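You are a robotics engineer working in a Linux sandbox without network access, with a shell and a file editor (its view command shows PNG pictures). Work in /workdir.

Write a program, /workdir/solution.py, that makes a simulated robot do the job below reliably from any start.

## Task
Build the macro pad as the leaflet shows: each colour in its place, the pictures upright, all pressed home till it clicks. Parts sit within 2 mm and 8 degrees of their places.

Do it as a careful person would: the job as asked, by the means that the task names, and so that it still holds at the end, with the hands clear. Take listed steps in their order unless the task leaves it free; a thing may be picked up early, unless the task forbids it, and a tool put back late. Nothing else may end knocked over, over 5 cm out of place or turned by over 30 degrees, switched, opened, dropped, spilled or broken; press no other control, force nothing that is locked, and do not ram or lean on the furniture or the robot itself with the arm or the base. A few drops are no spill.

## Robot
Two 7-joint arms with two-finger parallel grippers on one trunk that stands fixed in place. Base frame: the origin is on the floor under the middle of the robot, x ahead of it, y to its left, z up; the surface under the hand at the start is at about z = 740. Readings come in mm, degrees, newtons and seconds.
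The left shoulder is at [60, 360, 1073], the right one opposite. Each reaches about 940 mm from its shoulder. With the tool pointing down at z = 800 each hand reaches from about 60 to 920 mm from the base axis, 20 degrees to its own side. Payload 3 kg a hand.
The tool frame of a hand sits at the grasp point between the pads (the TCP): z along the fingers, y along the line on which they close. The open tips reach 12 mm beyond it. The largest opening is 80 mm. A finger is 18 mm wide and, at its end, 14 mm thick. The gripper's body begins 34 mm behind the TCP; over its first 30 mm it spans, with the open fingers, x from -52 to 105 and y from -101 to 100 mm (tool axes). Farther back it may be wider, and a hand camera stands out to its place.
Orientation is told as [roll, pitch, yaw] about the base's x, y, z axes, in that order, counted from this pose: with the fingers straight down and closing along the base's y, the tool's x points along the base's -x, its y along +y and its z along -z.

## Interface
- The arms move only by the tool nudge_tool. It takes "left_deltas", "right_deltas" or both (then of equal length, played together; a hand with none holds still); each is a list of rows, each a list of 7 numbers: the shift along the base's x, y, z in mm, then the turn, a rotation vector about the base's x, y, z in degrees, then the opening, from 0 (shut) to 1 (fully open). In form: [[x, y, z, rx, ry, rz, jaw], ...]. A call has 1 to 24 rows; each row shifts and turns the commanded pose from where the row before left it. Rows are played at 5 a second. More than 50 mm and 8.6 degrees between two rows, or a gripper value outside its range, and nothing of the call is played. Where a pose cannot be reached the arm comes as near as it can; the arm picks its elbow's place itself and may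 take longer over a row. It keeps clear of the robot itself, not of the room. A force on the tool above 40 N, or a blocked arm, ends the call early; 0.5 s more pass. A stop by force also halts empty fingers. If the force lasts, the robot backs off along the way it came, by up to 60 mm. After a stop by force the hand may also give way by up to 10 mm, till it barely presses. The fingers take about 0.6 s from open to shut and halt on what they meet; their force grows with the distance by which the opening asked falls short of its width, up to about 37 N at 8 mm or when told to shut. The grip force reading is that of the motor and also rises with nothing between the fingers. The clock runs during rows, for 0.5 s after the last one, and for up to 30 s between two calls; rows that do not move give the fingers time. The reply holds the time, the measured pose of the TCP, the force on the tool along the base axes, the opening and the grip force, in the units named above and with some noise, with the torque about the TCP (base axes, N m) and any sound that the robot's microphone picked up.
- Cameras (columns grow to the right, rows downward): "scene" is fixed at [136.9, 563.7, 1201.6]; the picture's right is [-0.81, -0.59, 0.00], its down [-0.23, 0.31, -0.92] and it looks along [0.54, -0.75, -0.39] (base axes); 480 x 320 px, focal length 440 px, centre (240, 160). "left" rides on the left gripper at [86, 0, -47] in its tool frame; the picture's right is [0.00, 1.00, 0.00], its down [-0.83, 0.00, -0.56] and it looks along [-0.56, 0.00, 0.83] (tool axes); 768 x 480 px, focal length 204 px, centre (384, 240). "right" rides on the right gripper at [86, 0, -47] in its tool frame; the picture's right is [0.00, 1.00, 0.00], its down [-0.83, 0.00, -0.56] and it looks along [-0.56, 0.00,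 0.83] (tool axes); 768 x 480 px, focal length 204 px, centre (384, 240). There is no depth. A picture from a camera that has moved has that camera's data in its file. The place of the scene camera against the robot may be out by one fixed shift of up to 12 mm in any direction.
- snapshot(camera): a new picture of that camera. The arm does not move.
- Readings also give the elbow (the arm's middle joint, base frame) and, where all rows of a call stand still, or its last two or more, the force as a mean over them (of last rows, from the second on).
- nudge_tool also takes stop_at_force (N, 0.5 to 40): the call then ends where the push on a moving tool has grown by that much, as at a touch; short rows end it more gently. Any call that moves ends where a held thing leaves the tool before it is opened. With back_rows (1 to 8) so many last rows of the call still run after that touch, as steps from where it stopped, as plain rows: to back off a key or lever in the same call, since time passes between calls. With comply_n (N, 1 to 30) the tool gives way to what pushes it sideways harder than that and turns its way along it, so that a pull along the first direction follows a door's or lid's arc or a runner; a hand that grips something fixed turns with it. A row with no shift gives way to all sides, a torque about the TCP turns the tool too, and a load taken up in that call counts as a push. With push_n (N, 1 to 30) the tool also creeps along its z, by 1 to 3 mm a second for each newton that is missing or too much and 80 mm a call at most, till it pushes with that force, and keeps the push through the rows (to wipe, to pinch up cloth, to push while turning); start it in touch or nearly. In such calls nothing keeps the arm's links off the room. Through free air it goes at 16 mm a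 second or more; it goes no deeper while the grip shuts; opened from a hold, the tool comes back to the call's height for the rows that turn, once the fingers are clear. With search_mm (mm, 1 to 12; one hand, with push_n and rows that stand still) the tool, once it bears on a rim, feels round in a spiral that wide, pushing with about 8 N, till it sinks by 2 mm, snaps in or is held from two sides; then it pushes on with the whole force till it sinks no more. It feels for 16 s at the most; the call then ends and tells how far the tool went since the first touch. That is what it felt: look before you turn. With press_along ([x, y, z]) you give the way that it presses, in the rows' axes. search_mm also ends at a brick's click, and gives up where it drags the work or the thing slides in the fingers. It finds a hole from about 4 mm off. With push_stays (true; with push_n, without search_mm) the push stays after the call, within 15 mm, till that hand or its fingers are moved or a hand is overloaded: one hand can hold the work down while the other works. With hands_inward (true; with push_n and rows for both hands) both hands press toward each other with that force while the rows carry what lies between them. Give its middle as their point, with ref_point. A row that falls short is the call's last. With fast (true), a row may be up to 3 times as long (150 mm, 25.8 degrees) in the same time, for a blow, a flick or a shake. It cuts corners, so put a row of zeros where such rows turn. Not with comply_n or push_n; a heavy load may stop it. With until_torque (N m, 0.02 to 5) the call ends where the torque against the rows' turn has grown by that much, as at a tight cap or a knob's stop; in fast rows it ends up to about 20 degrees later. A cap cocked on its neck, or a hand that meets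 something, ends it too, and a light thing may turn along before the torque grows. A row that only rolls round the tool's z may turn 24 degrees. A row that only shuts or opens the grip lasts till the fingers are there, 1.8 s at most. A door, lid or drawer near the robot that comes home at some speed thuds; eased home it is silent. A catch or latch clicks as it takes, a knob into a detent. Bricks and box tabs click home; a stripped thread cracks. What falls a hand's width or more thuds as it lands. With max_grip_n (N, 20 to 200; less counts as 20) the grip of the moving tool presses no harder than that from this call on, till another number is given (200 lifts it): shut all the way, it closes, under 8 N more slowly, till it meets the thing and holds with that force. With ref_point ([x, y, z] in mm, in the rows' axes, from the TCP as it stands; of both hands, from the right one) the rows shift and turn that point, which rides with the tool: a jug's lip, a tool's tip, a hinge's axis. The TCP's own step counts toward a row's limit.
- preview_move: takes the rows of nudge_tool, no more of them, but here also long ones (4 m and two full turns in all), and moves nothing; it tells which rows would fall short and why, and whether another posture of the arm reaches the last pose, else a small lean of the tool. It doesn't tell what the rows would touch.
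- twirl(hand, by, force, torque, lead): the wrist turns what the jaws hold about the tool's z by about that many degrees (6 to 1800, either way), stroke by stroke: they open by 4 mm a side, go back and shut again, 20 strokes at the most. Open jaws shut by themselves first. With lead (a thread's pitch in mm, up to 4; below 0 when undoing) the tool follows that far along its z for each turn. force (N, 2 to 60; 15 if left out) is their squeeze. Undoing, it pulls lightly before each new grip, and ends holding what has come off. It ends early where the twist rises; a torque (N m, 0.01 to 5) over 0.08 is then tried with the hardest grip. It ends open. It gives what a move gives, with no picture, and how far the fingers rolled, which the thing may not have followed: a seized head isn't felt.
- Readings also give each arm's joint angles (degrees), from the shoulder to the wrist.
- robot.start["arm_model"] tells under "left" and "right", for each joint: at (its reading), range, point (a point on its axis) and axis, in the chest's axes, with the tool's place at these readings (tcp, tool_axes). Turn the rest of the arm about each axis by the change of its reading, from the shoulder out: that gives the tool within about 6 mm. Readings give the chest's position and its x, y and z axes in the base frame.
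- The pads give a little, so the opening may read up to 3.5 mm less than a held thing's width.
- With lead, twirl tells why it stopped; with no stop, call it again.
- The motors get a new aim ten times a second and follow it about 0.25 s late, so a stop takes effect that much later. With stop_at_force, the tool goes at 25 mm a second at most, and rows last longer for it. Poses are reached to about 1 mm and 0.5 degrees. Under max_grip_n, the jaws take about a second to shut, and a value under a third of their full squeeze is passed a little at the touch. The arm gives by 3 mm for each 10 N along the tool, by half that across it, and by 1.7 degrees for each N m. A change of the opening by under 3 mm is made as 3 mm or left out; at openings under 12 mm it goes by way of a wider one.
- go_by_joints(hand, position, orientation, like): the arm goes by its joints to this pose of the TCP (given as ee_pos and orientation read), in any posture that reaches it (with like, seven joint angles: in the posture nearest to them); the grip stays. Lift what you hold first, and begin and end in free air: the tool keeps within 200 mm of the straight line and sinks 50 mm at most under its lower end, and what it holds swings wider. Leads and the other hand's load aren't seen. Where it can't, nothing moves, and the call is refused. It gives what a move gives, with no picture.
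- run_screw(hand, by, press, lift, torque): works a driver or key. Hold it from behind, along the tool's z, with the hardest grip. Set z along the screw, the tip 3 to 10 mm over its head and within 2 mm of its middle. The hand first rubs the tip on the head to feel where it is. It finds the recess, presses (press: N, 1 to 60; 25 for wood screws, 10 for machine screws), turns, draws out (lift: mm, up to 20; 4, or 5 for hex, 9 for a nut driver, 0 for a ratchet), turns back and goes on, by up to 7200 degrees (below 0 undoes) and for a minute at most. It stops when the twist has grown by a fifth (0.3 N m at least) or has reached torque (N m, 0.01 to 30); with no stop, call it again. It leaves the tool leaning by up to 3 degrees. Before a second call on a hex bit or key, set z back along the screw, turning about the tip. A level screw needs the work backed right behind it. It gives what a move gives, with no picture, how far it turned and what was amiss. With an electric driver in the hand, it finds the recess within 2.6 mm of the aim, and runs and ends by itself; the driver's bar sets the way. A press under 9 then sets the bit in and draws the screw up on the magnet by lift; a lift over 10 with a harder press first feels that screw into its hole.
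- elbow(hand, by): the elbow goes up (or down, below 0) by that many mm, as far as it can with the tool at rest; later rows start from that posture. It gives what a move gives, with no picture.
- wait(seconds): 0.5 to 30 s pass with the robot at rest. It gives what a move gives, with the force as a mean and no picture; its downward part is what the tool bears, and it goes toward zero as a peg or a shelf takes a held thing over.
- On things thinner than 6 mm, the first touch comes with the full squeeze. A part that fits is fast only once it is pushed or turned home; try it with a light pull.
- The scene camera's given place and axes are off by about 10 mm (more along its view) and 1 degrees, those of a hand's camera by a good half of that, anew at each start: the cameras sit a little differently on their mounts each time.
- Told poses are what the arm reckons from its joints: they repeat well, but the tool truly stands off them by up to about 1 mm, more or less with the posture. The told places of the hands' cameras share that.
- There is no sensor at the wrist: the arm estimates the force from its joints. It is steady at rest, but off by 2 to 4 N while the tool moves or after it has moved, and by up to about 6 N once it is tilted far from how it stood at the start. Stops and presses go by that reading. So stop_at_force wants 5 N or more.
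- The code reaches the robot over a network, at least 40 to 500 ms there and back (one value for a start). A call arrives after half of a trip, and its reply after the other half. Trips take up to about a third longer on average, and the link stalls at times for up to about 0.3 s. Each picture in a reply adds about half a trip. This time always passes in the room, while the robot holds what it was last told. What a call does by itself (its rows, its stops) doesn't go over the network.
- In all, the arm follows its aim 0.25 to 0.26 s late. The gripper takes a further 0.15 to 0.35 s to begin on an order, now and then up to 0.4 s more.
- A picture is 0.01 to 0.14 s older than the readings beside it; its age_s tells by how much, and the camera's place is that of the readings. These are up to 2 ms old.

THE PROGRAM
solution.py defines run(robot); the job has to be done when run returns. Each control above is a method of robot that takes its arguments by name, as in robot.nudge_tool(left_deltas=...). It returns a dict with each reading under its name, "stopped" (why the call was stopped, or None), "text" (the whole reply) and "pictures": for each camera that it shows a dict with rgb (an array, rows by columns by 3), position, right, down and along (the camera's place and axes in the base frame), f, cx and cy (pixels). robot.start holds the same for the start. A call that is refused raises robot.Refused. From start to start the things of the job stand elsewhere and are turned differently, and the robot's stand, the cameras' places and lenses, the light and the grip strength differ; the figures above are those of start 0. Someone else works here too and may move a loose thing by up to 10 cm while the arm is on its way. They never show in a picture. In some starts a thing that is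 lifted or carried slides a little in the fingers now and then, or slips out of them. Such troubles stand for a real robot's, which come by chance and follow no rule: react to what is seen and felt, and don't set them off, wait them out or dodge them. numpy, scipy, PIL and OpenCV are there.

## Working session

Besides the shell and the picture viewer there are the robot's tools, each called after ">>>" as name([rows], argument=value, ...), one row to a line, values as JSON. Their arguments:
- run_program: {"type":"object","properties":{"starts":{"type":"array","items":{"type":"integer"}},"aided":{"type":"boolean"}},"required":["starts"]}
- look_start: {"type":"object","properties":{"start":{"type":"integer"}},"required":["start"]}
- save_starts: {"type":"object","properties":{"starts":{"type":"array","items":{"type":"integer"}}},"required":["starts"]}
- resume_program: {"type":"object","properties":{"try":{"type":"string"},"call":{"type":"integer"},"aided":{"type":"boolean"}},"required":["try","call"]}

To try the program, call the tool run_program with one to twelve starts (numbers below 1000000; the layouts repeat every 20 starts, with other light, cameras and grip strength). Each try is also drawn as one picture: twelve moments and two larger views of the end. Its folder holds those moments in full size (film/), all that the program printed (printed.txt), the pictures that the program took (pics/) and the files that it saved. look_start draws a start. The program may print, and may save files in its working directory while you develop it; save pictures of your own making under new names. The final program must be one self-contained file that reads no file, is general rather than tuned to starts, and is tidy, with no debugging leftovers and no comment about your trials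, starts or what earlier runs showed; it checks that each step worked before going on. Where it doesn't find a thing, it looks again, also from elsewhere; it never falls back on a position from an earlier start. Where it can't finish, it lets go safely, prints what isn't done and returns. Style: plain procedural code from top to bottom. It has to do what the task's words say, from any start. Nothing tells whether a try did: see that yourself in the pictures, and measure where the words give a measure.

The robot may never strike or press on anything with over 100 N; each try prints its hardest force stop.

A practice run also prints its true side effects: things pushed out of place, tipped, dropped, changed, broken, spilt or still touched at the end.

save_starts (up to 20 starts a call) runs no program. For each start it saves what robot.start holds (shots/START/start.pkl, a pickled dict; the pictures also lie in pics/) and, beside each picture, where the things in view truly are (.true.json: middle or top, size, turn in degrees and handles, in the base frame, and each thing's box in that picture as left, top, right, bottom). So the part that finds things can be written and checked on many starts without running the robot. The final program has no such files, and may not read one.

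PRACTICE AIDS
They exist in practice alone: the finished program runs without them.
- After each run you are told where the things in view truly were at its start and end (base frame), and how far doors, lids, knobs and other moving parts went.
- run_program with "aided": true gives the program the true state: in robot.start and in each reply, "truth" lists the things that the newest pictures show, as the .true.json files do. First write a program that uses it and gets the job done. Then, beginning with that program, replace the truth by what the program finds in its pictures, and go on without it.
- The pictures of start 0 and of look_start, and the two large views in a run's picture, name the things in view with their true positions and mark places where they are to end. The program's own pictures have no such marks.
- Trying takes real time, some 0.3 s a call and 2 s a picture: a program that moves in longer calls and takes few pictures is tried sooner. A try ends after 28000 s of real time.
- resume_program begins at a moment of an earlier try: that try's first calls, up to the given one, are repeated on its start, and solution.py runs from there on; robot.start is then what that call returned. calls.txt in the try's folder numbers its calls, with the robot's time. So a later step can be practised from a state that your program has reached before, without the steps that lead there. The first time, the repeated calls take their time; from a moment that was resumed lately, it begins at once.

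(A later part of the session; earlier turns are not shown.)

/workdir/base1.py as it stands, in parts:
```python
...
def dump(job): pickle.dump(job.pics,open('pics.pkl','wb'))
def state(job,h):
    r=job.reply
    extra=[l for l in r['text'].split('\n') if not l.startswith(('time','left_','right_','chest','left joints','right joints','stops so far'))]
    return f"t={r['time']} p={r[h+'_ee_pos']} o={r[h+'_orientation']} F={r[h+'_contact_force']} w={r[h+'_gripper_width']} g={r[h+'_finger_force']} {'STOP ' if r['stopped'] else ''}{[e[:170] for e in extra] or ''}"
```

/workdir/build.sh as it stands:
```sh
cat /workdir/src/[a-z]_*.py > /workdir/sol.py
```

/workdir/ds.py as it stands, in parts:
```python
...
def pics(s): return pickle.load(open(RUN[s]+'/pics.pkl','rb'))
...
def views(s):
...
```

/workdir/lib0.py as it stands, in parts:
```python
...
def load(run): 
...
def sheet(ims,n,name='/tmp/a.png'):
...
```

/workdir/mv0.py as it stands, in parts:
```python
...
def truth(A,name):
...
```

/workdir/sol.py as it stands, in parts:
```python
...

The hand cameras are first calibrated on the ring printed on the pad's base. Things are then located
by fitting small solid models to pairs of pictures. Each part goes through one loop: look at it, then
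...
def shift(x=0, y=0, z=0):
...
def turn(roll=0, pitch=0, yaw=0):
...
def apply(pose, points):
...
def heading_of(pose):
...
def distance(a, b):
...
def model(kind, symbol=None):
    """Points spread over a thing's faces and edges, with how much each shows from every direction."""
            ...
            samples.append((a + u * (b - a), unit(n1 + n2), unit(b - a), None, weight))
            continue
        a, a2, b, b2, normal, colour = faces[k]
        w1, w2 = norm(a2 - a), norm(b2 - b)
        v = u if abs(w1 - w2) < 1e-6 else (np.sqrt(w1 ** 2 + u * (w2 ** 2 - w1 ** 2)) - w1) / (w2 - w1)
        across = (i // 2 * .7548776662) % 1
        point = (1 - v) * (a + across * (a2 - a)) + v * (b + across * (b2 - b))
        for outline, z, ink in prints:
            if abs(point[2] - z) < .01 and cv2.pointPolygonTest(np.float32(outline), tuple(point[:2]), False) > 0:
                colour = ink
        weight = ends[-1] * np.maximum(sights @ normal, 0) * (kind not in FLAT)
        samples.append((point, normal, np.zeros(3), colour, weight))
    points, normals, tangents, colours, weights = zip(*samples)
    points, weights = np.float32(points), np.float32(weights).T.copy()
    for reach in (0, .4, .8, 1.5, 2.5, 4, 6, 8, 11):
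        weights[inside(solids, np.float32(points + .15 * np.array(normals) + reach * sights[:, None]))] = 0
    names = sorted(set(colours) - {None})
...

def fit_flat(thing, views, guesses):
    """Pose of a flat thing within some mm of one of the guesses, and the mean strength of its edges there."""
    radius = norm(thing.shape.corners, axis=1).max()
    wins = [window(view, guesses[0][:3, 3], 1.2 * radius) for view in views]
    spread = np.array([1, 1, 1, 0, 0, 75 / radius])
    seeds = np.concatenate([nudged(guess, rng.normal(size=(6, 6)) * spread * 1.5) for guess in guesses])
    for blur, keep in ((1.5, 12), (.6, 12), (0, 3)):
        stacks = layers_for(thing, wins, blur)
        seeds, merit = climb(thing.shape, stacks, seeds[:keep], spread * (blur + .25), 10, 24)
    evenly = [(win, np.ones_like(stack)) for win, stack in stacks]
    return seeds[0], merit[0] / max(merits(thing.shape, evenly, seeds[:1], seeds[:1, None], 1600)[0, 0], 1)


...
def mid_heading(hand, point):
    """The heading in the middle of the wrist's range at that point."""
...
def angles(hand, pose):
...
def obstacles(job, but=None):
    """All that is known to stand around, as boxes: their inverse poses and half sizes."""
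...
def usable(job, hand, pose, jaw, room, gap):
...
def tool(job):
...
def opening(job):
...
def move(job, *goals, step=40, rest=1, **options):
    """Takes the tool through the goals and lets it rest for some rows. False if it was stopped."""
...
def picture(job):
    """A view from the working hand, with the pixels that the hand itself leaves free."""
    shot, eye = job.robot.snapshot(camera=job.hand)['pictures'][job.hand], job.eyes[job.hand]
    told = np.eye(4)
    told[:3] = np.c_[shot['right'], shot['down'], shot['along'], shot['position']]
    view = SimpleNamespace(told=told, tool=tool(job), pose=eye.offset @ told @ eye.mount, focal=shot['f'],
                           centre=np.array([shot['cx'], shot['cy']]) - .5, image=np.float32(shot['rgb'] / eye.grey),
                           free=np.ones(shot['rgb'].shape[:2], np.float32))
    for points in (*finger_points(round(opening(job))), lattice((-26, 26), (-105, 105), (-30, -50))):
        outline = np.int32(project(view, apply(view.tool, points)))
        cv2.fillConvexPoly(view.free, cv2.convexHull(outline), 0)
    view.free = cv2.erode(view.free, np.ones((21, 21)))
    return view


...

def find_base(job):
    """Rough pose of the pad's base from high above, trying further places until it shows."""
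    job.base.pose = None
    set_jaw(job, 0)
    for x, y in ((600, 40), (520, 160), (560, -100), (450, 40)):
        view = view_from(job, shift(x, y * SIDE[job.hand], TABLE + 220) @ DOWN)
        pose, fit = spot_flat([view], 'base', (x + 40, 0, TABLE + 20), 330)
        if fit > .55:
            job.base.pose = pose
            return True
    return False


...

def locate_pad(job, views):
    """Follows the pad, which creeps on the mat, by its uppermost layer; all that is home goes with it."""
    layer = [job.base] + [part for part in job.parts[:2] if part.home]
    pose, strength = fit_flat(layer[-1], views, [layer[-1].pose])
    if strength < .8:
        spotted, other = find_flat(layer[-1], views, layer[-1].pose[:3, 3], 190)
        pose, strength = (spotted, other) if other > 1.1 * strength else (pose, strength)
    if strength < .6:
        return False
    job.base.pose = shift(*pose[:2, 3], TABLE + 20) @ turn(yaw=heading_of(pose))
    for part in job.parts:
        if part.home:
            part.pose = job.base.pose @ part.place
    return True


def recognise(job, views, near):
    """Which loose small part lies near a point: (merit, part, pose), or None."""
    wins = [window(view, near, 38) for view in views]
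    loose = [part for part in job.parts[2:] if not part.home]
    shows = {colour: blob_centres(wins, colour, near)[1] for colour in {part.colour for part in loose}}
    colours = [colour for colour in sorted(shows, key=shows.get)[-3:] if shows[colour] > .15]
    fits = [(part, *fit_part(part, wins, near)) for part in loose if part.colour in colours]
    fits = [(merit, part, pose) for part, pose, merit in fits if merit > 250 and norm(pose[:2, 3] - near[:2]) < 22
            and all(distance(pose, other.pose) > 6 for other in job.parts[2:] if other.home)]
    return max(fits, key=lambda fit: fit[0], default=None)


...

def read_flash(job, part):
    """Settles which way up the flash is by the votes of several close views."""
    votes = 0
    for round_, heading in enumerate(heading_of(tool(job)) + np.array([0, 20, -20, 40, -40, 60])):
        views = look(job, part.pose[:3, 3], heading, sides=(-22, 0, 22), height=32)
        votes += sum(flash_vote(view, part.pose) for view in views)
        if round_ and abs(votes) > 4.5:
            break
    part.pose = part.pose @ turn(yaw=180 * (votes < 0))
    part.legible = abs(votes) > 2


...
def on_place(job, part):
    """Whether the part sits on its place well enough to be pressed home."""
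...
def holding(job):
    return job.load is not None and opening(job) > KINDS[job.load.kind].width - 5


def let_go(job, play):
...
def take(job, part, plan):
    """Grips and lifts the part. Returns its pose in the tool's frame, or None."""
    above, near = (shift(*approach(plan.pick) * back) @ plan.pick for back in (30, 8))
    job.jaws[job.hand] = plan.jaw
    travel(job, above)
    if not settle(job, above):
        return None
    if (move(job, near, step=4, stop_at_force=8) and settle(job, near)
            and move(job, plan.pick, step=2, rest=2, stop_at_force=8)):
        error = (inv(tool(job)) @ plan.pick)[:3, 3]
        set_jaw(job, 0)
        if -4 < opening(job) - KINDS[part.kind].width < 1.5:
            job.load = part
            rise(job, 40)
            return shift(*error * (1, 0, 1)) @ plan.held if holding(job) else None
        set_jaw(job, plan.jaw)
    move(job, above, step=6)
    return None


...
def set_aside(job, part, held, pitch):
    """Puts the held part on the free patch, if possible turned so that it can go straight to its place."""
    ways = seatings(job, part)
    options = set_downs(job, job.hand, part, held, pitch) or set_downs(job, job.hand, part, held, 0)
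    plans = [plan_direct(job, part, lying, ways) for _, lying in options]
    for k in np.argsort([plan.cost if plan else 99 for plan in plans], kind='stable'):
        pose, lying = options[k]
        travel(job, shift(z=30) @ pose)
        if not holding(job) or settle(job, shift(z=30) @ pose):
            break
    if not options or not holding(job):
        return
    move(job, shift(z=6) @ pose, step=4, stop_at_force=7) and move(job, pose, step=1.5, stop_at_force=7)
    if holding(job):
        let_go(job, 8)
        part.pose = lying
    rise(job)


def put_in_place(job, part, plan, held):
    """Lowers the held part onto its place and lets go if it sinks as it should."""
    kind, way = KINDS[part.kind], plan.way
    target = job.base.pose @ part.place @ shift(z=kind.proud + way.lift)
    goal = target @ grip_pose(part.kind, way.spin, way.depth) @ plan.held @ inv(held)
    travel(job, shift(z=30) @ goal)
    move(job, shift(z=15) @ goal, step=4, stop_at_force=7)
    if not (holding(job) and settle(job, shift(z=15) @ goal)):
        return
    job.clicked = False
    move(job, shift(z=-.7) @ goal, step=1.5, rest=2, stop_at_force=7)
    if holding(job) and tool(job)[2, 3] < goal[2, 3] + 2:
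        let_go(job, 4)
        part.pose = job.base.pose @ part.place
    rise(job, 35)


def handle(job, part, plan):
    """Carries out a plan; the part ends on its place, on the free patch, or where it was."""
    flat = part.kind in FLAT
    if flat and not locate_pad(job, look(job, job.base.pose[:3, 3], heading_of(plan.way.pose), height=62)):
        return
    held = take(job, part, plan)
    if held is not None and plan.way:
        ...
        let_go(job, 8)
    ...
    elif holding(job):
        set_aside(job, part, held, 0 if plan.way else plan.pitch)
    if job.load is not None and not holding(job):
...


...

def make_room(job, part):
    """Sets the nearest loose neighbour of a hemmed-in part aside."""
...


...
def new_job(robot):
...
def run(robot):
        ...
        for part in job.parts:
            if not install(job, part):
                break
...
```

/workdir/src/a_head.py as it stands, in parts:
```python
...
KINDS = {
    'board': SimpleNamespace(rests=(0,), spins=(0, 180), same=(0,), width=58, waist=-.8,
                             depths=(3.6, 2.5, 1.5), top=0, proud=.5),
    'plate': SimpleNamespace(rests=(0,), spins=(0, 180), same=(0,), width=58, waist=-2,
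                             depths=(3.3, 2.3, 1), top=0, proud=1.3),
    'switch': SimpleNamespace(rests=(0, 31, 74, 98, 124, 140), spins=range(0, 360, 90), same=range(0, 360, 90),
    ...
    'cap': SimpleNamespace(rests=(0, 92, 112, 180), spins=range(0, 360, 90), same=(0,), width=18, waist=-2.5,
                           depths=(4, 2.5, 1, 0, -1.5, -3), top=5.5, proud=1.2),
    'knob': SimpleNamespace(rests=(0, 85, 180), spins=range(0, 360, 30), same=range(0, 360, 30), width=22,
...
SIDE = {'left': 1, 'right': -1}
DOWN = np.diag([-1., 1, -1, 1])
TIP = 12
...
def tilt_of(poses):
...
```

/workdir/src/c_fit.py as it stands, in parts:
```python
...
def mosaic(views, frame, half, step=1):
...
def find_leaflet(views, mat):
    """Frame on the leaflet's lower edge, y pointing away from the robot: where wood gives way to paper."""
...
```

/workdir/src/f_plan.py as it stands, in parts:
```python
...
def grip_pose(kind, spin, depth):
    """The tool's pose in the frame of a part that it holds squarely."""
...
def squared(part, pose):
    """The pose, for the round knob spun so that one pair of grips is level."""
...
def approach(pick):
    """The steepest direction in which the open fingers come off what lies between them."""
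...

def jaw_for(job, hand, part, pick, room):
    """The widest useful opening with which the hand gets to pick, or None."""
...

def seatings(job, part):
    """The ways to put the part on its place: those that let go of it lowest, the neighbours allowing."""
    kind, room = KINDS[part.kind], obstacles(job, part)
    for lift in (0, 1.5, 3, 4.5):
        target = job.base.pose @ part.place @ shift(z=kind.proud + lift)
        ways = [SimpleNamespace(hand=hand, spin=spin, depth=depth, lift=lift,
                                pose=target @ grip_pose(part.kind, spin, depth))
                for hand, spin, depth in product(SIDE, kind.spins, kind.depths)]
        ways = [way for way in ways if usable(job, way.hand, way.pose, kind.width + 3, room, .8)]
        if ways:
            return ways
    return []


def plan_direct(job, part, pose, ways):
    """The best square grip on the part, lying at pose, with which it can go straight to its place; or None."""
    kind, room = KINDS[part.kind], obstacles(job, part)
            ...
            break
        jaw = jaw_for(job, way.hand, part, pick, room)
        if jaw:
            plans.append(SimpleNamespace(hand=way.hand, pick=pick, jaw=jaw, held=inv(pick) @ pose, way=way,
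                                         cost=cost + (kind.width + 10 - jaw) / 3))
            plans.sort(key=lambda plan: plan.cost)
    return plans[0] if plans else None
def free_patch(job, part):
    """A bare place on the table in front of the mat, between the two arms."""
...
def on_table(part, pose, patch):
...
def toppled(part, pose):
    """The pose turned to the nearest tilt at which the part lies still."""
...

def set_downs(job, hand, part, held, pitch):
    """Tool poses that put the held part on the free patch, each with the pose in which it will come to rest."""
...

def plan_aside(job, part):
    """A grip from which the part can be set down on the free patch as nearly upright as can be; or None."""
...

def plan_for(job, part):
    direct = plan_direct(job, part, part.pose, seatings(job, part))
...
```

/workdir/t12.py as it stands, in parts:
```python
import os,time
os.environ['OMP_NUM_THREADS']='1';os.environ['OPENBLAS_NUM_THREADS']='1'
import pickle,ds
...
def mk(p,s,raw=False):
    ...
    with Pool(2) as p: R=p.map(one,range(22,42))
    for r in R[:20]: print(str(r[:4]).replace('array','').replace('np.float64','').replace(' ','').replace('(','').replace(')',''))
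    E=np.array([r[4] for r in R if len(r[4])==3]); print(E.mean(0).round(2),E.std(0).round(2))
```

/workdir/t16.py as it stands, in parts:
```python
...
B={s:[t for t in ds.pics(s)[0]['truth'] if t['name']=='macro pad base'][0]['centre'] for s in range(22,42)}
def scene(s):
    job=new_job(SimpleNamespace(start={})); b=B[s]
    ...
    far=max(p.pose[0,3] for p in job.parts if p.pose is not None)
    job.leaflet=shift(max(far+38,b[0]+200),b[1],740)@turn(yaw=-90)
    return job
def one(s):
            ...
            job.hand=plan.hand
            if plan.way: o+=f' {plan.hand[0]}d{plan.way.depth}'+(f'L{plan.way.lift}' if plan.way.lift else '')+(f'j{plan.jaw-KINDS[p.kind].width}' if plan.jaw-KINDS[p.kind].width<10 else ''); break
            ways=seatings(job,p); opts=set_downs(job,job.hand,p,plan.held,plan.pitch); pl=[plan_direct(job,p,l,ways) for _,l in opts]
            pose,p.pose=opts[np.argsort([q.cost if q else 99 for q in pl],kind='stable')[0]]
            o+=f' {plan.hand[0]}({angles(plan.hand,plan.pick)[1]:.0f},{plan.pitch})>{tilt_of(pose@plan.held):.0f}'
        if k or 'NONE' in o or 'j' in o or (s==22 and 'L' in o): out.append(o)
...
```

```bash
cd /workdir && cat > t18.py <<'E'
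from t12 import *
import glob,json
def one(s):
    P=ds.views(s); Tr={}
    for p in P: Tr.update(p['T'])
    b=Tr['macro pad base']; L=None
    for f in glob.glob(f'shots/{s%20}/pics/*.true.json'):
        j=json.load(open(f)); j=j if isinstance(j,list) else [v for v in j.values() if isinstance(v,list)][0]
        for t in j:
            if 'leaflet' in t['name']: L=t
    V=[mk(p,s) for p in P if p['tag']=='survey']
    mat=shift(b['centre'][0]+25,b['centre'][1],748)@turn(yaw=-90)
    F=find_leaflet(V,mat)
    return s,b['centre'],L,F
if __name__=='__main__':
    from multiprocessing import Pool
    R={}
    with Pool(2) as p:
        for s,b,L,F in p.imap(one,range(22,42)):
            R[s]=F; print(s,b,F[:2,3].round(),round(heading_of(F)),L and {k:L[k] for k in L if k not in('name','box')})
    pickle.dump(R,open('dev/leaf.pkl','wb'))
E
python3 t18.py | cut -c1-200
```

```text
22 [680.0, -80.0, 760.0] [875. -80.] -90 None
23 [680.0, 20.0, 760.0] [898. 181.] -87 None
24 [580.0, 20.0, 760.0] [ 757. -162.] -100 None
25 [580.0, 20.0, 760.0] [767.  52.] -92 None
26 [630.0, -30.0, 760.0] [825. -30.] -90 None
27 [580.0, -80.0, 760.0] [ 783. -320.] -95 None
28 [580.0, 20.0, 760.0] [775.  20.] -90 None
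29 [580.0, -30.0, 760.0] [776. 153.] -85 None
30 [630.0, -80.0, 760.0] [837.  47.] -84 None
31 [630.0, 120.0, 760.0] [825. 120.] -90 None
32 [680.0, 70.0, 760.0] [893.  76.] -98 None
33 [680.0, 20.0, 760.0] [878. 197.] -85 None
34 [580.0, 20.0, 760.0] [795. -39.] -93 None
35 [580.0, 20.0, 760.0] [775.  20.] -90 None
36 [630.0, 20.0, 760.0] [825.  20.] -90 None
37 [630.0, 70.0, 760.0] [824.  75.] -89 None
38 [630.0, 20.0, 760.0] [821. 229.] -79 None
39 [580.0, 20.0, 760.0] [775.  20.] -90 None
40 [630.0, -30.0, 760.0] [ 836. -218.] -93 None
41 [680.0, 20.0, 760.0] [894.  92.] -98 None
```

```bash
cd /workdir && ls shots/2 shots/2/pics; grep -l -i leaflet shots/*/pics/*.true.json | head; head -c 700 shots/2/pics/*scene.true.json; cat > t19.py <<'E'
from t12 import *
from lib0 import sheet
R=pickle.load(open('dev/leaf.pkl','rb')); ims=[]
for s in (22,23,24,26,27,28,29,31,35,36,38,40):
    P=ds.views(s); b=P[0]['T']['macro pad base']['centre']
    V=[mk(p,s) for p in P if p['tag']=='survey']
    fr=shift(b[0]+200,b[1],740)@turn(yaw=-90)
    im=(mosaic(V,fr,(450,150),2)*128).clip(0,255).astype(np.uint8).copy()
    e=apply(inv(fr)@R[s],[(-210,0,0),(210,0,0)])[:,:2]; e=((e+(450,150))/2).astype(int)
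    cv2.line(im,tuple(e[0]),tuple(e[1]),(255,0,0),1); im=im[::-1].copy(); cv2.putText(im,str(s),(5,15),0,.5,(0,0,255)); ims.append(im)
sheet(ims,3)
E
python3 t19.py
```

```text
shots/2:
pics
start.pkl

shots/2/pics:
000_left.json
000_left.png
000_left.true.json
000_right.json
000_right.png
000_right.true.json
000_scene.json
000_scene.png
000_scene.true.json
{"time_s": 0.0, "things": [{"name": "circuit board", "centre": [653.0, 115.0, 775.0], "size": [140.0, 58.0, 26.0], "yaw": -90.0, "tilt": 0, "foot_top_z": [762.0, 788.0], "box": [205, 152, 241, 177]}, {"name": "switch plate", "centre": [751.0, 115.0, 761.0], "size": [140.0, 58.0, 5.0], "yaw": -90.0, "tilt": 0, "foot_top_z": [759.0, 763.0], "box": [243, 150, 282, 175]}, {"name": "volume knob", "centre": [831.0, 133.0, 751.0], "size": [23.0, 23.0, 17.0], "yaw": 94.0, "tilt": 85, "foot_top_z": [735.0, 767.0], "box": [286, 155, 296, 165]}, {"name": "red switch", "centre": [681.0, -204.0, 757.0], "size": [16.0, 16.0, 18.0], "yaw": -34.0, "tilt": 0, "foot_top_z": [748.0, 766.0], "box": [268, 231, 2
```

View /tmp/a.png

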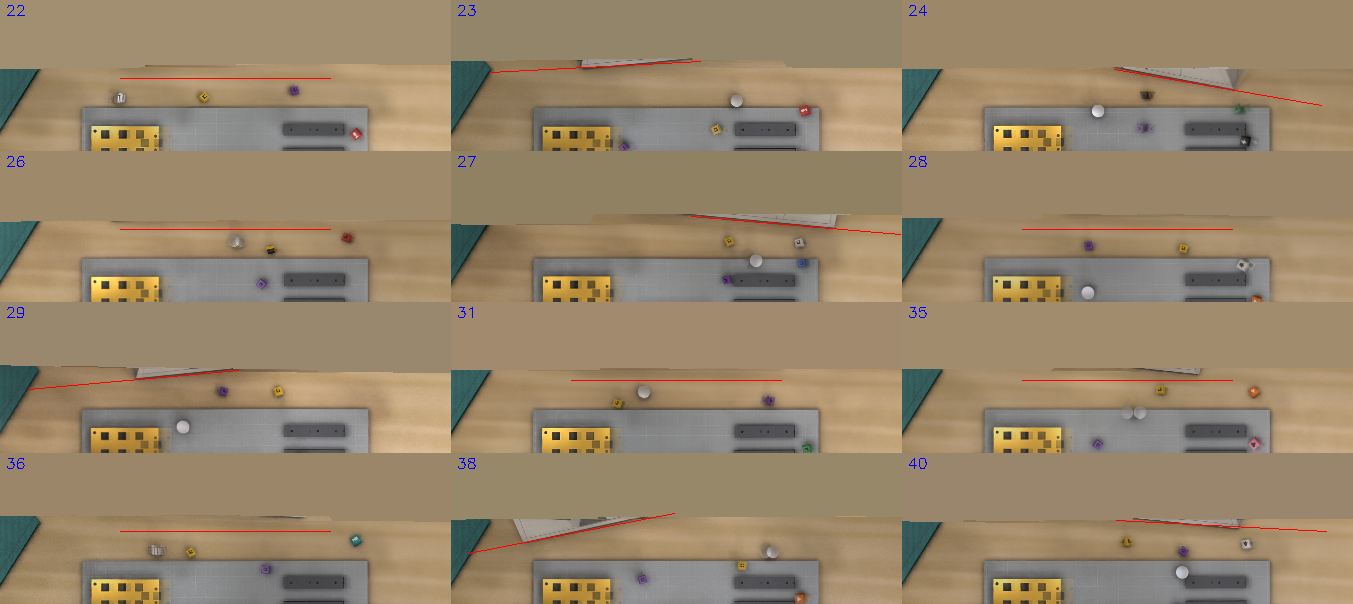

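```bash
cd /workdir && python3 - <<'E'
import cv2,numpy as np
from lib0 import sheet
ims=[]
for s in (3,4,18,9):
    a=cv2.imread(f'shots/{s}/pics/000_scene.png')[...,::-1]; ims.append(cv2.resize(a,(600,400)))
sheet(ims,2)
E
grep -h -i -A0 leaflet runs/01[23]_start2[34]/*.txt | head -5; ls runs/012_start23 runs | head -80 | tr '\n' ' '; python3 - <<'E'
import ds
for s in range(22,42):
    L=[t for p in ds.pics(s) for t in p['truth'] if 'leaflet' in t['name']]
    print(s, L[0] if L else None)
E
```

```text
runs: 002_start2 003_start0 004_start0 005_start0 006_start0 007_start0 008_start0 009_start0 010_start0 011_start20 011_start21 012_start22 012_start23 012_start24 012_start25 012_start26 012_start27 012_start28 012_start29 012_start30 012_start31 012_start32 012_start33 013_start34 013_start35 013_start36 013_start37 013_start38 013_start39 013_start40 013_start41  runs/012_start23: calls.txt film film.png pics pics.pkl printed.txt solution.py 22 None
23 None
24 None
25 None
26 None
27 {'name': 'macro pad leaflet', 'centre': [892.0, -196.0, 873.0], 'size': [420.0, 193.0, 265.0], 'yaw': -95.0, 'tilt': 0, 'foot_top_z': [740.0, 1005.0]}
28 {'name': 'macro pad leaflet', 'centre': [901.0, -63.0, 873.0], 'size': [420.0, 193.0, 265.0], 'yaw': -91.0, 'tilt': 0, 'foot_top_z': [740.0, 1005.0]}
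29 None
30 None
31 None
32 None
33 None
34 None
35 None
36 None
37 None
38 None
39 None
40 None
41 None
```

View /tmp/a.png

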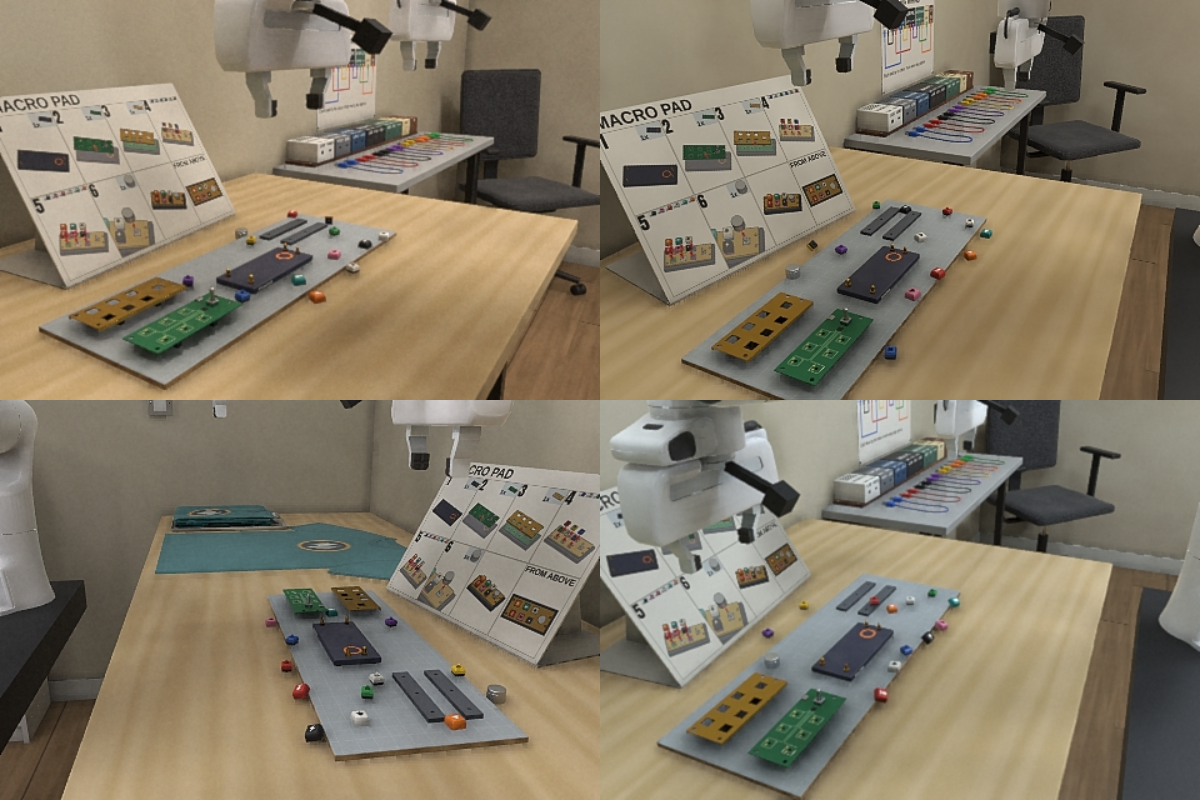

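```bash
cd /workdir && df -h . | tail -1 && du -sh runs && python3 - <<'E'
p='src/f_plan.py'; s=open(p).read()
a=s.index('def jaw_for'); b=s.index('def seatings')
s=s[:a]+'''def jaw_for(job, hand, width, pick, room):
    """The widest useful opening with which the hand gets to pick, or None."""
    best = None
    for jaw in (width + 4, width + 7, width + 10):
        if not all(usable(job, hand, shift(*approach(pick) * back) @ pick, jaw, room, 1.3) for back in (0, 8, 30)):
            break
        best = jaw
    return best


'''+s[b:]
s=s.replace("jaw = jaw_for(job, way.hand, part, pick, room)","jaw = jaw_for(job, way.hand, kind.width, pick, room)")
s=s.replace("""            plans.append(SimpleNamespace(hand=way.hand, pick=pick, jaw=jaw, held=inv(pick) @ pose, way=way,
                                         cost=cost + (kind.width + 10 - jaw) / 3))
""","""            plans.append(SimpleNamespace(hand=way.hand, pick=pick, jaw=jaw, held=inv(pick) @ pose, way=way, pitch=0,
                                         cost=cost + (kind.width + 10 - jaw) / 3))
""")
a=s.index('def seatings'); b=s.index('def plan_direct')
s=s[:a]+'''def seatings(job, part):
    """The ways to put the part on its place. Where a finger must pass a neighbour, they keep a little away."""
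    kind, room = KINDS[part.kind], obstacles(job, part)
    target = job.base.pose @ part.place @ shift(z=kind.proud)
    for play, gap, dodges in ((3, .8, [0]), (0, -.3, [.5, -.5]), (0, -.3, [1.4, -1.4])):
        ways = [SimpleNamespace(hand=hand, spin=spin, depth=depth, dodge=dodge,
                                pose=target @ grip_pose(part.kind, spin, depth) @ shift(y=dodge))
                for hand, spin, depth, dodge in product(SIDE, kind.spins, kind.depths, dodges)]
        ways = [way for way in ways if usable(job, way.hand, way.pose, kind.width + play, room, gap)
                and usable(job, way.hand, way.pose @ shift(y=1.5 * np.sign(way.dodge)), kind.width + 3, room, gap)]
        if ways:
            return ways
    return []


'''+s[b:]
a=s.index('def plan_aside'); b=s.index('def plan_for')
s=s[:a]+'''def grip_lines(part, pose):
    """Lines on which the fingers can close on the part: middle, direction, width, and a penalty for corners."""
    kind, corners = KINDS[part.kind], apply(pose, part.shape.corners)
    waist = apply(pose, (0, 0, kind.waist))
    lines = [(waist, (pose @ turn(yaw=spin))[:3, 1], kind.width, 0) for spin in kind.spins]
    for heading in range(0, 360, 15):
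        across = turn(yaw=heading)[:3, 1]
        extent = (corners - waist) @ across
        lines.append((waist + across * (extent.max() + extent.min()) / 2, across, np.ptp(extent), 30 + np.ptp(extent)))
    return [line for line in lines if abs(line[1][2]) < .59]


def plan_aside(job, part):
    """A grip from which the part can be set down on the free patch as nearly upright as can be; or None."""
    kind, room, pose = KINDS[part.kind], obstacles(job, part), squared(part, part.pose)
    pitches = np.arange(-30, 49, 3)
    turned = np.array([turn(pitch=pitch) @ DOWN for pitch in pitches])
    steps = [(shift(slide, 0, depth - TIP), abs(slide) - .6 * depth) for slide, depth in product((0, -4, 4), kind.depths)]
    options = []
    for (middle, across, width, penalty), k in product(grip_lines(part, pose), range(0, len(pitches), 2)):
        slope, heading = np.degrees([np.arcsin(across[2]), np.arctan2(-across[0], across[1])])
        exact, pick = (shift(*middle) @ turn(roll=roll, yaw=heading) @ turned[k]
                       for roll in (slope, np.clip(slope, -20, 20)))
        misses = np.abs(tilt_of(turned @ inv(exact) @ pose)[:, None] - kind.rests)
        costs = 10 * misses.argmin(1) + .25 * misses.min(1) + .03 * np.abs(pitches)
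        costs += penalty + .03 * abs(pitches[k]) + .1 * abs(slope)
        options += [(costs + cost + (hand != job.hand), hand, width, exact @ step, pick @ step)
                    for hand, (step, cost) in product(SIDE, steps)]
    best = None
    for costs, hand, width, exact, pick in sorted(options, key=lambda option: option[0].min()):
        if best and costs.min() > best.cost - 1:
            break
        jaw, held = jaw_for(job, hand, width, pick, room), inv(exact) @ pose
        for k in np.argsort(costs)[:12] if jaw else []:
            if best and costs[k] >= best.cost:
                break
            if next(set_downs(job, hand, part, held, pitches[k], width), None):
                best = SimpleNamespace(hand=hand, pick=pick, jaw=jaw, held=held, way=None, pitch=pitches[k],
                                       cost=costs[k])
    return best


'''+s[b:]
a=s.index('def set_downs'); b=s.index('def grip_lines')
s=s[:a]+'''def set_downs(job, hand, part, held, pitch, width):
    """Tool poses that put the held part on the free patch, each with the pose in which it will come to rest."""
    room, patch = obstacles(job, part), free_patch(job, part)
    for off in sorted(range(-140, 141, 20), key=abs):
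        lying = on_table(part, turn(pitch=pitch, yaw=mid_heading(hand, patch) + off) @ DOWN @ held, patch)
        poses = (shift(z=drop) @ lying @ inv(held) for drop in (.3, 1.5, 2.7))
        pose = next((at for at in poses if usable(job, hand, at, width + 8, room, 1.3)), None)
        if pose is not None:
            yield pose, on_table(part, toppled(part, lying), patch)


'''+s[b:]
open(p,'w').write(s)
p='src/a_head.py'; s=open(p).read()
s=s.replace("depths=(4, 2.5, 1, 0, -1.5, -3), top=5.5","depths=(4, 2.5, 1, 0), top=5.5")
open(p,'w').write(s)
p='t16.py'; s=open(p).read()
s=s.replace("job.leaflet=shift(max(far+38,b[0]+200),b[1],740)@turn(yaw=-90)","job.leaflet=LEAF[s]").replace("def scene","LEAF=pickle.load(open('dev/leaf.pkl','rb'))\ndef scene")
s=s.replace("(f'L{plan.way.lift}' if plan.way.lift else '')","(f'L{plan.way.dodge}' if plan.way.dodge else '')").replace("opts=set_downs(job,job.hand,p,plan.held,plan.pitch)","opts=list(set_downs(job,job.hand,p,plan.held,plan.pitch,plan.jaw-4))")
s=s.replace("({angles(plan.hand,plan.pick)[1]:.0f},{plan.pitch})","({angles(plan.hand,plan.pick)[1]:.0f},{plan.pitch}{\"C\" if plan.cost>42 else \"\"})")
open(p,'w').write(s)
E
sh build.sh && timeout 570 python3 t16.py 2>&1 | tail -30
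```

```text
/dev/vda        252G  4.8G   77G   6% /
3.0G	runs
22 2s blus74 r(36,-30)>8 rd2.3 | purs0 r(-6,-6)>0 rd2.3 | yels0 r(24,24C)>0 rd2.3 | whis0 rd4L0.5 | pinc0 rd1L1.4 | volk85 l(-12,-12)>85 l(48,-30)>7 rd4
23 4s reds98 r(-18,48)>32 ld2.3 | orac0 r(0,0)>0 rd1 | teac0 r(0,0)>0 rd1 | volk0 r(-12,-12)>0 rd4
24 3s gres0 r(-24,-24)>0 rd1 | yels140 r(6,-27)>107 r(36,-30)>32 rd2.3 | orac0 r(0,0C)>0 rd1 | blac0 r(0,0C)>0 rd1 | teac0 r(-0,0)>0 rd1
25 2s purs98 r(-18,48C)>41 r(0,-21)>0 rd2.3 | teac0 r(0,0)>0 rd1 | pinc0 r(0,0)>0 rd1L1.4
26 5s reds0 r(-6,-6)>0 rd2.3 | yels98 r(0,-24)>74 r(42,-30)>2 rd2.3 | whis31 rd1L0.5j7 | orac0 r(0,0)>0 rd1 | redc0 r(0,0C)>0 rd1 | blac0 r(0,0)>0 rd1 | volk0 r(-6,-6)>0 rd4
27 1s whic180 r(42,-27)>111 r(6,-15)>91 r(48,-27)>17 rd1 | blac0 r(0,0)>0 rd1
28 2s blus98 l(-18,48)>32 ld2.3 | blac0 r(0,0)>0 rd1 | pinc0 r(0,0)>0 rd1L1.4
29 3s redc38 r(36,-3C)>2 rd1 | blac42 r(30,-12)>1 rd1 | teac33 r(0,-27)>3 rd1 | pinc19 r(0,15C)>10 rd1L1.4
30 1s purs0 r(-6,-6)>0 rd2.3 | whis31 r(-6,24)>1 rd4L0.5 | redc0 r(0,0)>0 rd1 | blac0 rd1j7
31 1s reds98 l(-18,48)>32 ld2.3 | redc0 l(0,0)>0 ld1
32 6s reds124 l(-24,48)>52 ld2.3 | gres0 r(-18,-18)>0 ld1 | purs0 r(-18,-18)>0 rd2.3 | yels98 l(30,48)>80 l(-24,48)>2 ld2.3 | orac42 l(30,-12)>0 ld1 | blac0 l(0,0C)>0 ld1 | teac0 l(0,0)>0 ld1 | pinc0 l(0,0)>0 ld1L-1.4 | volk0 l(18,18)>0 ld4
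33 3s purs0 r(-12,-12)>0 rd2.3 | teac38 r(0,36)>0 rd1 | pinc0 r(0,0)>0 rd1L1.4 | volk0 r(18,18)>0 rd4
34 2s blac0 r(0,0C)>0 rd1 | pinc0 r(0,0)>0 rd1L1.4
35 4s reds74 l(-24,48)>2 ld2.3 | blus98 l(-12,45)>41 ld2.3 | yels0 l(-12,-12)>0 ld2.3 | teac0 r(0,0)>0 rd1 | pinc0 r(0,0C)>0 rd1L1.4
36 4s yels0 l(0,0C)>0 ld2.3 | orac28 l(30,0C)>7 ld1 | whic44 l(36,-6C)>9 ld1 | blac0 ld0j4 | teac0 r(0,0)>0 rd1 | volk85 l(0,0)>85 l(48,-30)>7 ld4
37 4s gres140 l(-24,42)>74 l(-24,48)>2 ld1 | purs0 l(-18,-18)>0 ld2.3 | whic0 r(0,0)>0 rd1 | teac0 r(0,0C)>0 rd1 | pinc0 rd1L1.4j7
38 3s orac0 r(0,0)>0 rd1 | redc22 r(-24,-3C)>1 rd1 | blac19 r(0,9C)>10 rd1 | pinc0 l(0,0)>0 ld1L-1.4
39 3s whic0 r(0,0C)>0 rd1 | blac28 r(0,24)>1 rd1 | teac0 r(0,0)>0 rd1 | volk85 r(0,0)>85 r(48,-30)>7 rd4
40 3s gres98 l(-24,42)>32 ld1 | yels0 r(-12,-12)>0 rd2.3 | whis140 r(-24,48C)>101 r(-12,48)>38 rd4L0.5 | pinc28 l(-24,3C)>1 ld1L-1.4
41 5s purs98 r(-18,48C)>42 r(0,-21)>0 rd2.3 | whis0 rd4L0.5j7 | redc28 NONE | whic0 r(0,0)>0 rd1 | blac0 rd0j4 | pinc0 r(-0,0)>0 rd1L1.4 | volk0 r(-18,-18)>0 rd4
```

```bash
cd /workdir && python3 - <<'E'
p='src/g_work.py'; s=open(p).read()
s=s.replace("return job.load is not None and opening(job) > KINDS[job.load.kind].width - 5","return job.load is not None and opening(job) > 6")
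s=s.replace("""        if -4 < opening(job) - KINDS[part.kind].width < 1.5:""","""        if -4 < opening(job) - KINDS[part.kind].width < 1.5 or (plan.way is None and opening(job) > 6):""")
s=s.replace("""    options = set_downs(job, job.hand, part, held, pitch) or set_downs(job, job.hand, part, held, 0)
""","""    options = next(filter(None, (list(set_downs(job, job.hand, part, held, option, opening(job)))
                                 for option in (pitch, 0, 15, -15, 30, -30))), [])
""")
s=s.replace("""    target = job.base.pose @ part.place @ shift(z=kind.proud + way.lift)
    goal = target @ grip_pose(part.kind, way.spin, way.depth) @ plan.held @ inv(held)
""","""    target = job.base.pose @ part.place @ shift(z=kind.proud)
    goal = target @ grip_pose(part.kind, way.spin, way.depth) @ shift(y=way.dodge) @ plan.held @ inv(held)
""")
s=s.replace("""        let_go(job, 4)
        part.pose = job.base.pose @ part.place
""","""        let_go(job, 3.5 if way.dodge else 6)
        move(job, tool(job) @ shift(y=1.2 * np.sign(way.dodge)))
        part.pose = job.base.pose @ part.place
""")
s=s.replace("set_aside(job, part, held, 0 if plan.way else plan.pitch)","set_aside(job, part, held, plan.pitch)")
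open(p,'w').write(s)
E
sh build.sh
cat > dev.py <<'E'
"""development wrapper: logging, truth comparison, state saving"""
import os,time,pickle,traceback,json
os.environ['OMP_NUM_THREADS']='1';os.environ['OPENBLAS_NUM_THREADS']='1'
import numpy as np, cv2
import sol
from sol import *
np.set_printoptions(suppress=True,linewidth=200,precision=1)
S=SimpleNamespace(calls=0,truth={},job=None,log=None,pics=0,t0=time.time(),views=[])
def log(*a):
    t=S.job.reply['time'] if S.job else 0
    S.log.write(f'{S.calls:4d} {t:5.0f} '+' '.join(str(x) for x in a).replace('np.float64','').replace('np.float32','')+'\n'); S.log.flush()
class Spy:
    def __init__(s,r): s.r=r; s.start=r.start; s.Refused=r.Refused
    def __getattr__(s,n):
        f=getattr(s.r,n)
        def g(**k):
            out=f(**k); S.calls+=1
            if n=='snapshot':
                S.pics+=1
                for t in out.get('truth') or []: S.truth[t['name']]=t
            if out.get('stopped'): log('   STOP',out['stopped'][:150],np.round(out[S.job.hand+'_contact_force'],1),np.round(out[S.job.hand+'_ee_pos'],1))
            for l in out['text'].split('\n'):
                if 'heard' in l: log('   ',l[:80],np.round(out[S.job.hand+'_contact_force'],1),np.round(out[S.job.hand+'_ee_pos'],1))
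            return out
        return g
def ps(T): return 'None' if T is None else f'{T[:3,3].round(1)} h{heading_of(T):.1f} t{tilt_of(T):.0f}'
def tr(part,T=None):
    t=S.truth.get({'base':'macro pad base'}.get(part.name,part.name)); T=part.pose if T is None else T
    if not t or T is None: return ''
    c=apply(T,(part.shape.corners.max(0)+part.shape.corners.min(0))/2)
    return f"| err {(c-t['centre']).round(1)} yaw {t['yaw']} tilt {t['tilt']}"
def pl(p):
    if p is None: return 'None'
    w=p.way
    return f'{p.hand} rpy{angles(p.hand,p.pick).round()} at{p.pick[:3,3].round(1)} jaw{p.jaw:.0f} cost{p.cost:.1f} '+(f'DIRECT spin{w.spin} d{w.depth} dodge{w.dodge}' if w else f'ASIDE pitch{p.pitch}')
def after(name,fn):
    f=getattr(sol,name)
    def g(*a,**k):
        r=f(*a,**k); m=fn(r,*a,**k)
        if m: log(name,m)
        return r
    setattr(sol,name,g)
def before(name,fn):
    f=getattr(sol,name)
    def g(*a,**k):
        m=fn(*a,**k)
        if m: log(name,m)
        return f(*a,**k)
    setattr(sol,name,g)
def save(job,part):
    r=job.robot; job.robot=None; sh=[(t,t.shape) for t in job.parts+[job.mat,job.base]]; rep=job.reply
    for t,_ in sh: t.shape=None
    job.reply=None
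    pickle.dump(job,open(f'state_{S.calls}.pkl','wb'))
    for t,s in sh: t.shape=s
    job.robot=r; job.reply=rep
    return f'==== {part.name} (cpu {time.process_time():.0f}, pics {S.pics})'
def keep(v,job):
    S.views.append({'call':S.calls,'pose':v.pose,'tool':v.tool,'focal':v.focal,'centre':v.centre,'grey':job.eyes[job.hand].grey,'hand':job.hand,'jaw':opening(job),'rgb':np.uint8(np.round(v.image*job.eyes[job.hand].grey))})
    pickle.dump(S.views.pop(),open(f'v_{S.calls:04d}.pkl','wb'))
def hook():
    after('picture',keep)
    after('find_base',lambda r,job:f'{r} {job.hand} {ps(job.base.pose)} {tr(job.base)}')
    after('calibrate',lambda r,job:f'{r} {job.hand} mount {job.eyes[job.hand].mount[:3,3]} grey {job.eyes[job.hand].grey} {ps(job.base.pose)} {tr(job.base)}')
    after('locate_pad',lambda r,job,v:f'{r} {ps(job.base.pose)} {tr(job.base)}')
    after('fit_flat',lambda r,t,*a:f'{t.name} {ps(r[0])} s{r[1]:.2f}')
    after('find_leaflet',lambda r,*a:ps(r))
    after('recognise',lambda r,job,v,near:f'at {near.round()} '+('None' if r is None else f'{r[1].name} m{r[0]:.0f} {ps(r[2])} {tr(r[1],r[2])}'))
    after('survey',lambda r,job:'missing '+str([p.name for p in job.parts if p.pose is None]))
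    after('examine',lambda r,job,p,h:f'{r} {p.name} {ps(p.pose)} on_place {on_place(job,p)} off {(inv(job.base.pose@p.place)@p.pose)[:3,3] if distance(job.base.pose@p.place,p.pose)<12 else ""} {tr(p)}')
    after('read_flash',lambda r,job,p:f'{p.legible} {ps(p.pose)} {tr(p)}')
    after('look',lambda r,job,t,*a,**k:'' if r else f'NO VIEW {t}')
    after('settle',lambda r,job,g:'' if r else f'FAILED {ps(g)} tool {ps(sol.tool(job))}')
    after('plan_for',lambda r,job,p:'' if r else 'NONE')
    before('handle',lambda job,p,plan:f'{p.name} {pl(plan)}')
    after('take',lambda r,job,p,plan:f'{r is not None} w{opening(job):.1f}')
    after('in_hand',lambda r,p,v,h:f'shift {(r-h)[:3,3]} turn {Rotation.from_matrix((r@inv(h))[:3,:3]).as_rotvec(True)}')
    before('let_go',lambda job,*a:f"{ps(sol.tool(job))} w{opening(job):.1f} F{np.round(job.reply[job.hand+'_contact_force'],1)}")
    after('press',lambda r,job,p:f'{r}')
    before('make_room',lambda job,p:p.name)
    before('install',save)
def start(robot):
    S.log=open('log.txt','w'); hook(); robot=Spy(robot); job=S.job=new_job(robot)
    if robot.start['time']>1:
        path=open('/workdir/resume.txt').read().strip(); S.calls=int(path.split('_')[-1][:-4])
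        old=pickle.load(open(path,'rb'))
        for t in old.parts+[old.mat,old.base]: t.shape=model(t.kind,t.symbol)
        old.robot=robot; old.reply=robot.start; job=S.job=SimpleNamespace(**{**vars(job),**vars(old)})
        sol.prepare=lambda job:True
    sol.new_job=lambda robot:job
    return robot,job
def run(robot):
    robot,job=start(robot)
    try: sol.run(robot)
    except Exception: log(traceback.format_exc()); print(traceback.format_exc()[-600:])
    log('END cpu',round(time.process_time()),'real',round(time.time()-S.t0))
E
cat > solution.py <<'E'
import sys
sys.path.insert(0,'/workdir')
from dev import run
E
sed -i 's/            if not install(job, part):/            if not part.home and not install(job, part):/' src/g_work.py; sh build.sh; python3 -c "import solution"
```

```text
(no output)
```

>>> run_program(starts=[14], aided=true)

```text
start 14: the program ran to its end; ended at 636 s after 378 calls; force stops 0; side effects: none; picture: runs/014_start14/film.png
truly, at the start (base frame, mm): circuit board middle [553.0, 215.0, 775.0], turned -90.0 degrees; switch plate middle [651.0, 215.0, 761.0], turned -90.0 degrees; volume knob middle [713.0, 153.0, 756.0], turned 122.0 degrees; red switch middle [534.0, -107.0, 757.0], turned 13.0 degrees; orange play keycap middle [544.0, -147.0, 753.0], turned 0.0 degrees; yellow switch middle [649.0, 55.0, 757.0], turned 98.0 degrees; teal camera keycap middle [506.0, -12.0, 753.0], turned -131.0 degrees; blue switch middle [697.0, -241.0, 757.0], turned -48.0 degrees; white bell keycap middle [504.0, -49.0, 753.0], turned 156.0 degrees; green switch middle [673.0, -206.0, 760.0], turned -90.0 degrees; red microphone keycap middle [477.0, -193.0, 745.0], turned 84.0 degrees; white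 switch middle [519.0, -232.0, 757.0], turned 121.0 degrees; pink heart keycap middle [499.0, -148.0, 753.0], turned 83.0 degrees; purple switch middle [729.0, -184.0, 749.0], turned -95.0 degrees; black flash keycap middle [481.0, 48.0, 745.0], turned -56.0 degrees; macro pad base middle [580.0, 20.0, 760.0], turned -90.0 degrees
truly, at the end (base frame, mm): circuit board middle [579.0, 21.0, 777.0], turned -90.0 degrees; switch plate middle [650.0, 215.0, 761.0], turned -90.0 degrees; volume knob middle [713.0, 153.0, 756.0], turned 122.0 degrees; red switch middle [533.0, -107.0, 757.0], turned 13.0 degrees; orange play keycap middle [543.0, -147.0, 753.0], turned 0.0 degrees; yellow switch middle [648.0, 55.0, 757.0], turned 98.0 degrees; teal camera keycap middle [505.0, -12.0, 753.0], turned -131.0 degrees; blue switch middle [696.0, -241.0, 757.0], turned -48.0 degrees; white bell keycap middle [503.0, -49.0, 753.0], turned 156.0 degrees; green switch middle [672.0, -206.0, 760.0], turned -90.0 degrees; red microphone keycap middle [477.0, -193.0, 745.0], turned 84.0 degrees; white switch middle [518.0, -232.0, 757.0], turned 121.0 degrees; pink heart keycap middle [498.0, -148.0, 753.0], turned 83.0 degrees; purple switch middle [729.0, -184.0, 749.0], turned -95.0 degrees; black flash keycap middle [481.0, 48.0, 745.0], turned -56.0 degrees
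Not done: circuit board, switch plate, red switch, green switch, blue switch, purple switch, yellow switch, white switch, orange play keycap, red microphone keycap, white bell keycap, black flash keycap, teal camera keycap, pink heart keycap, volume knob
```

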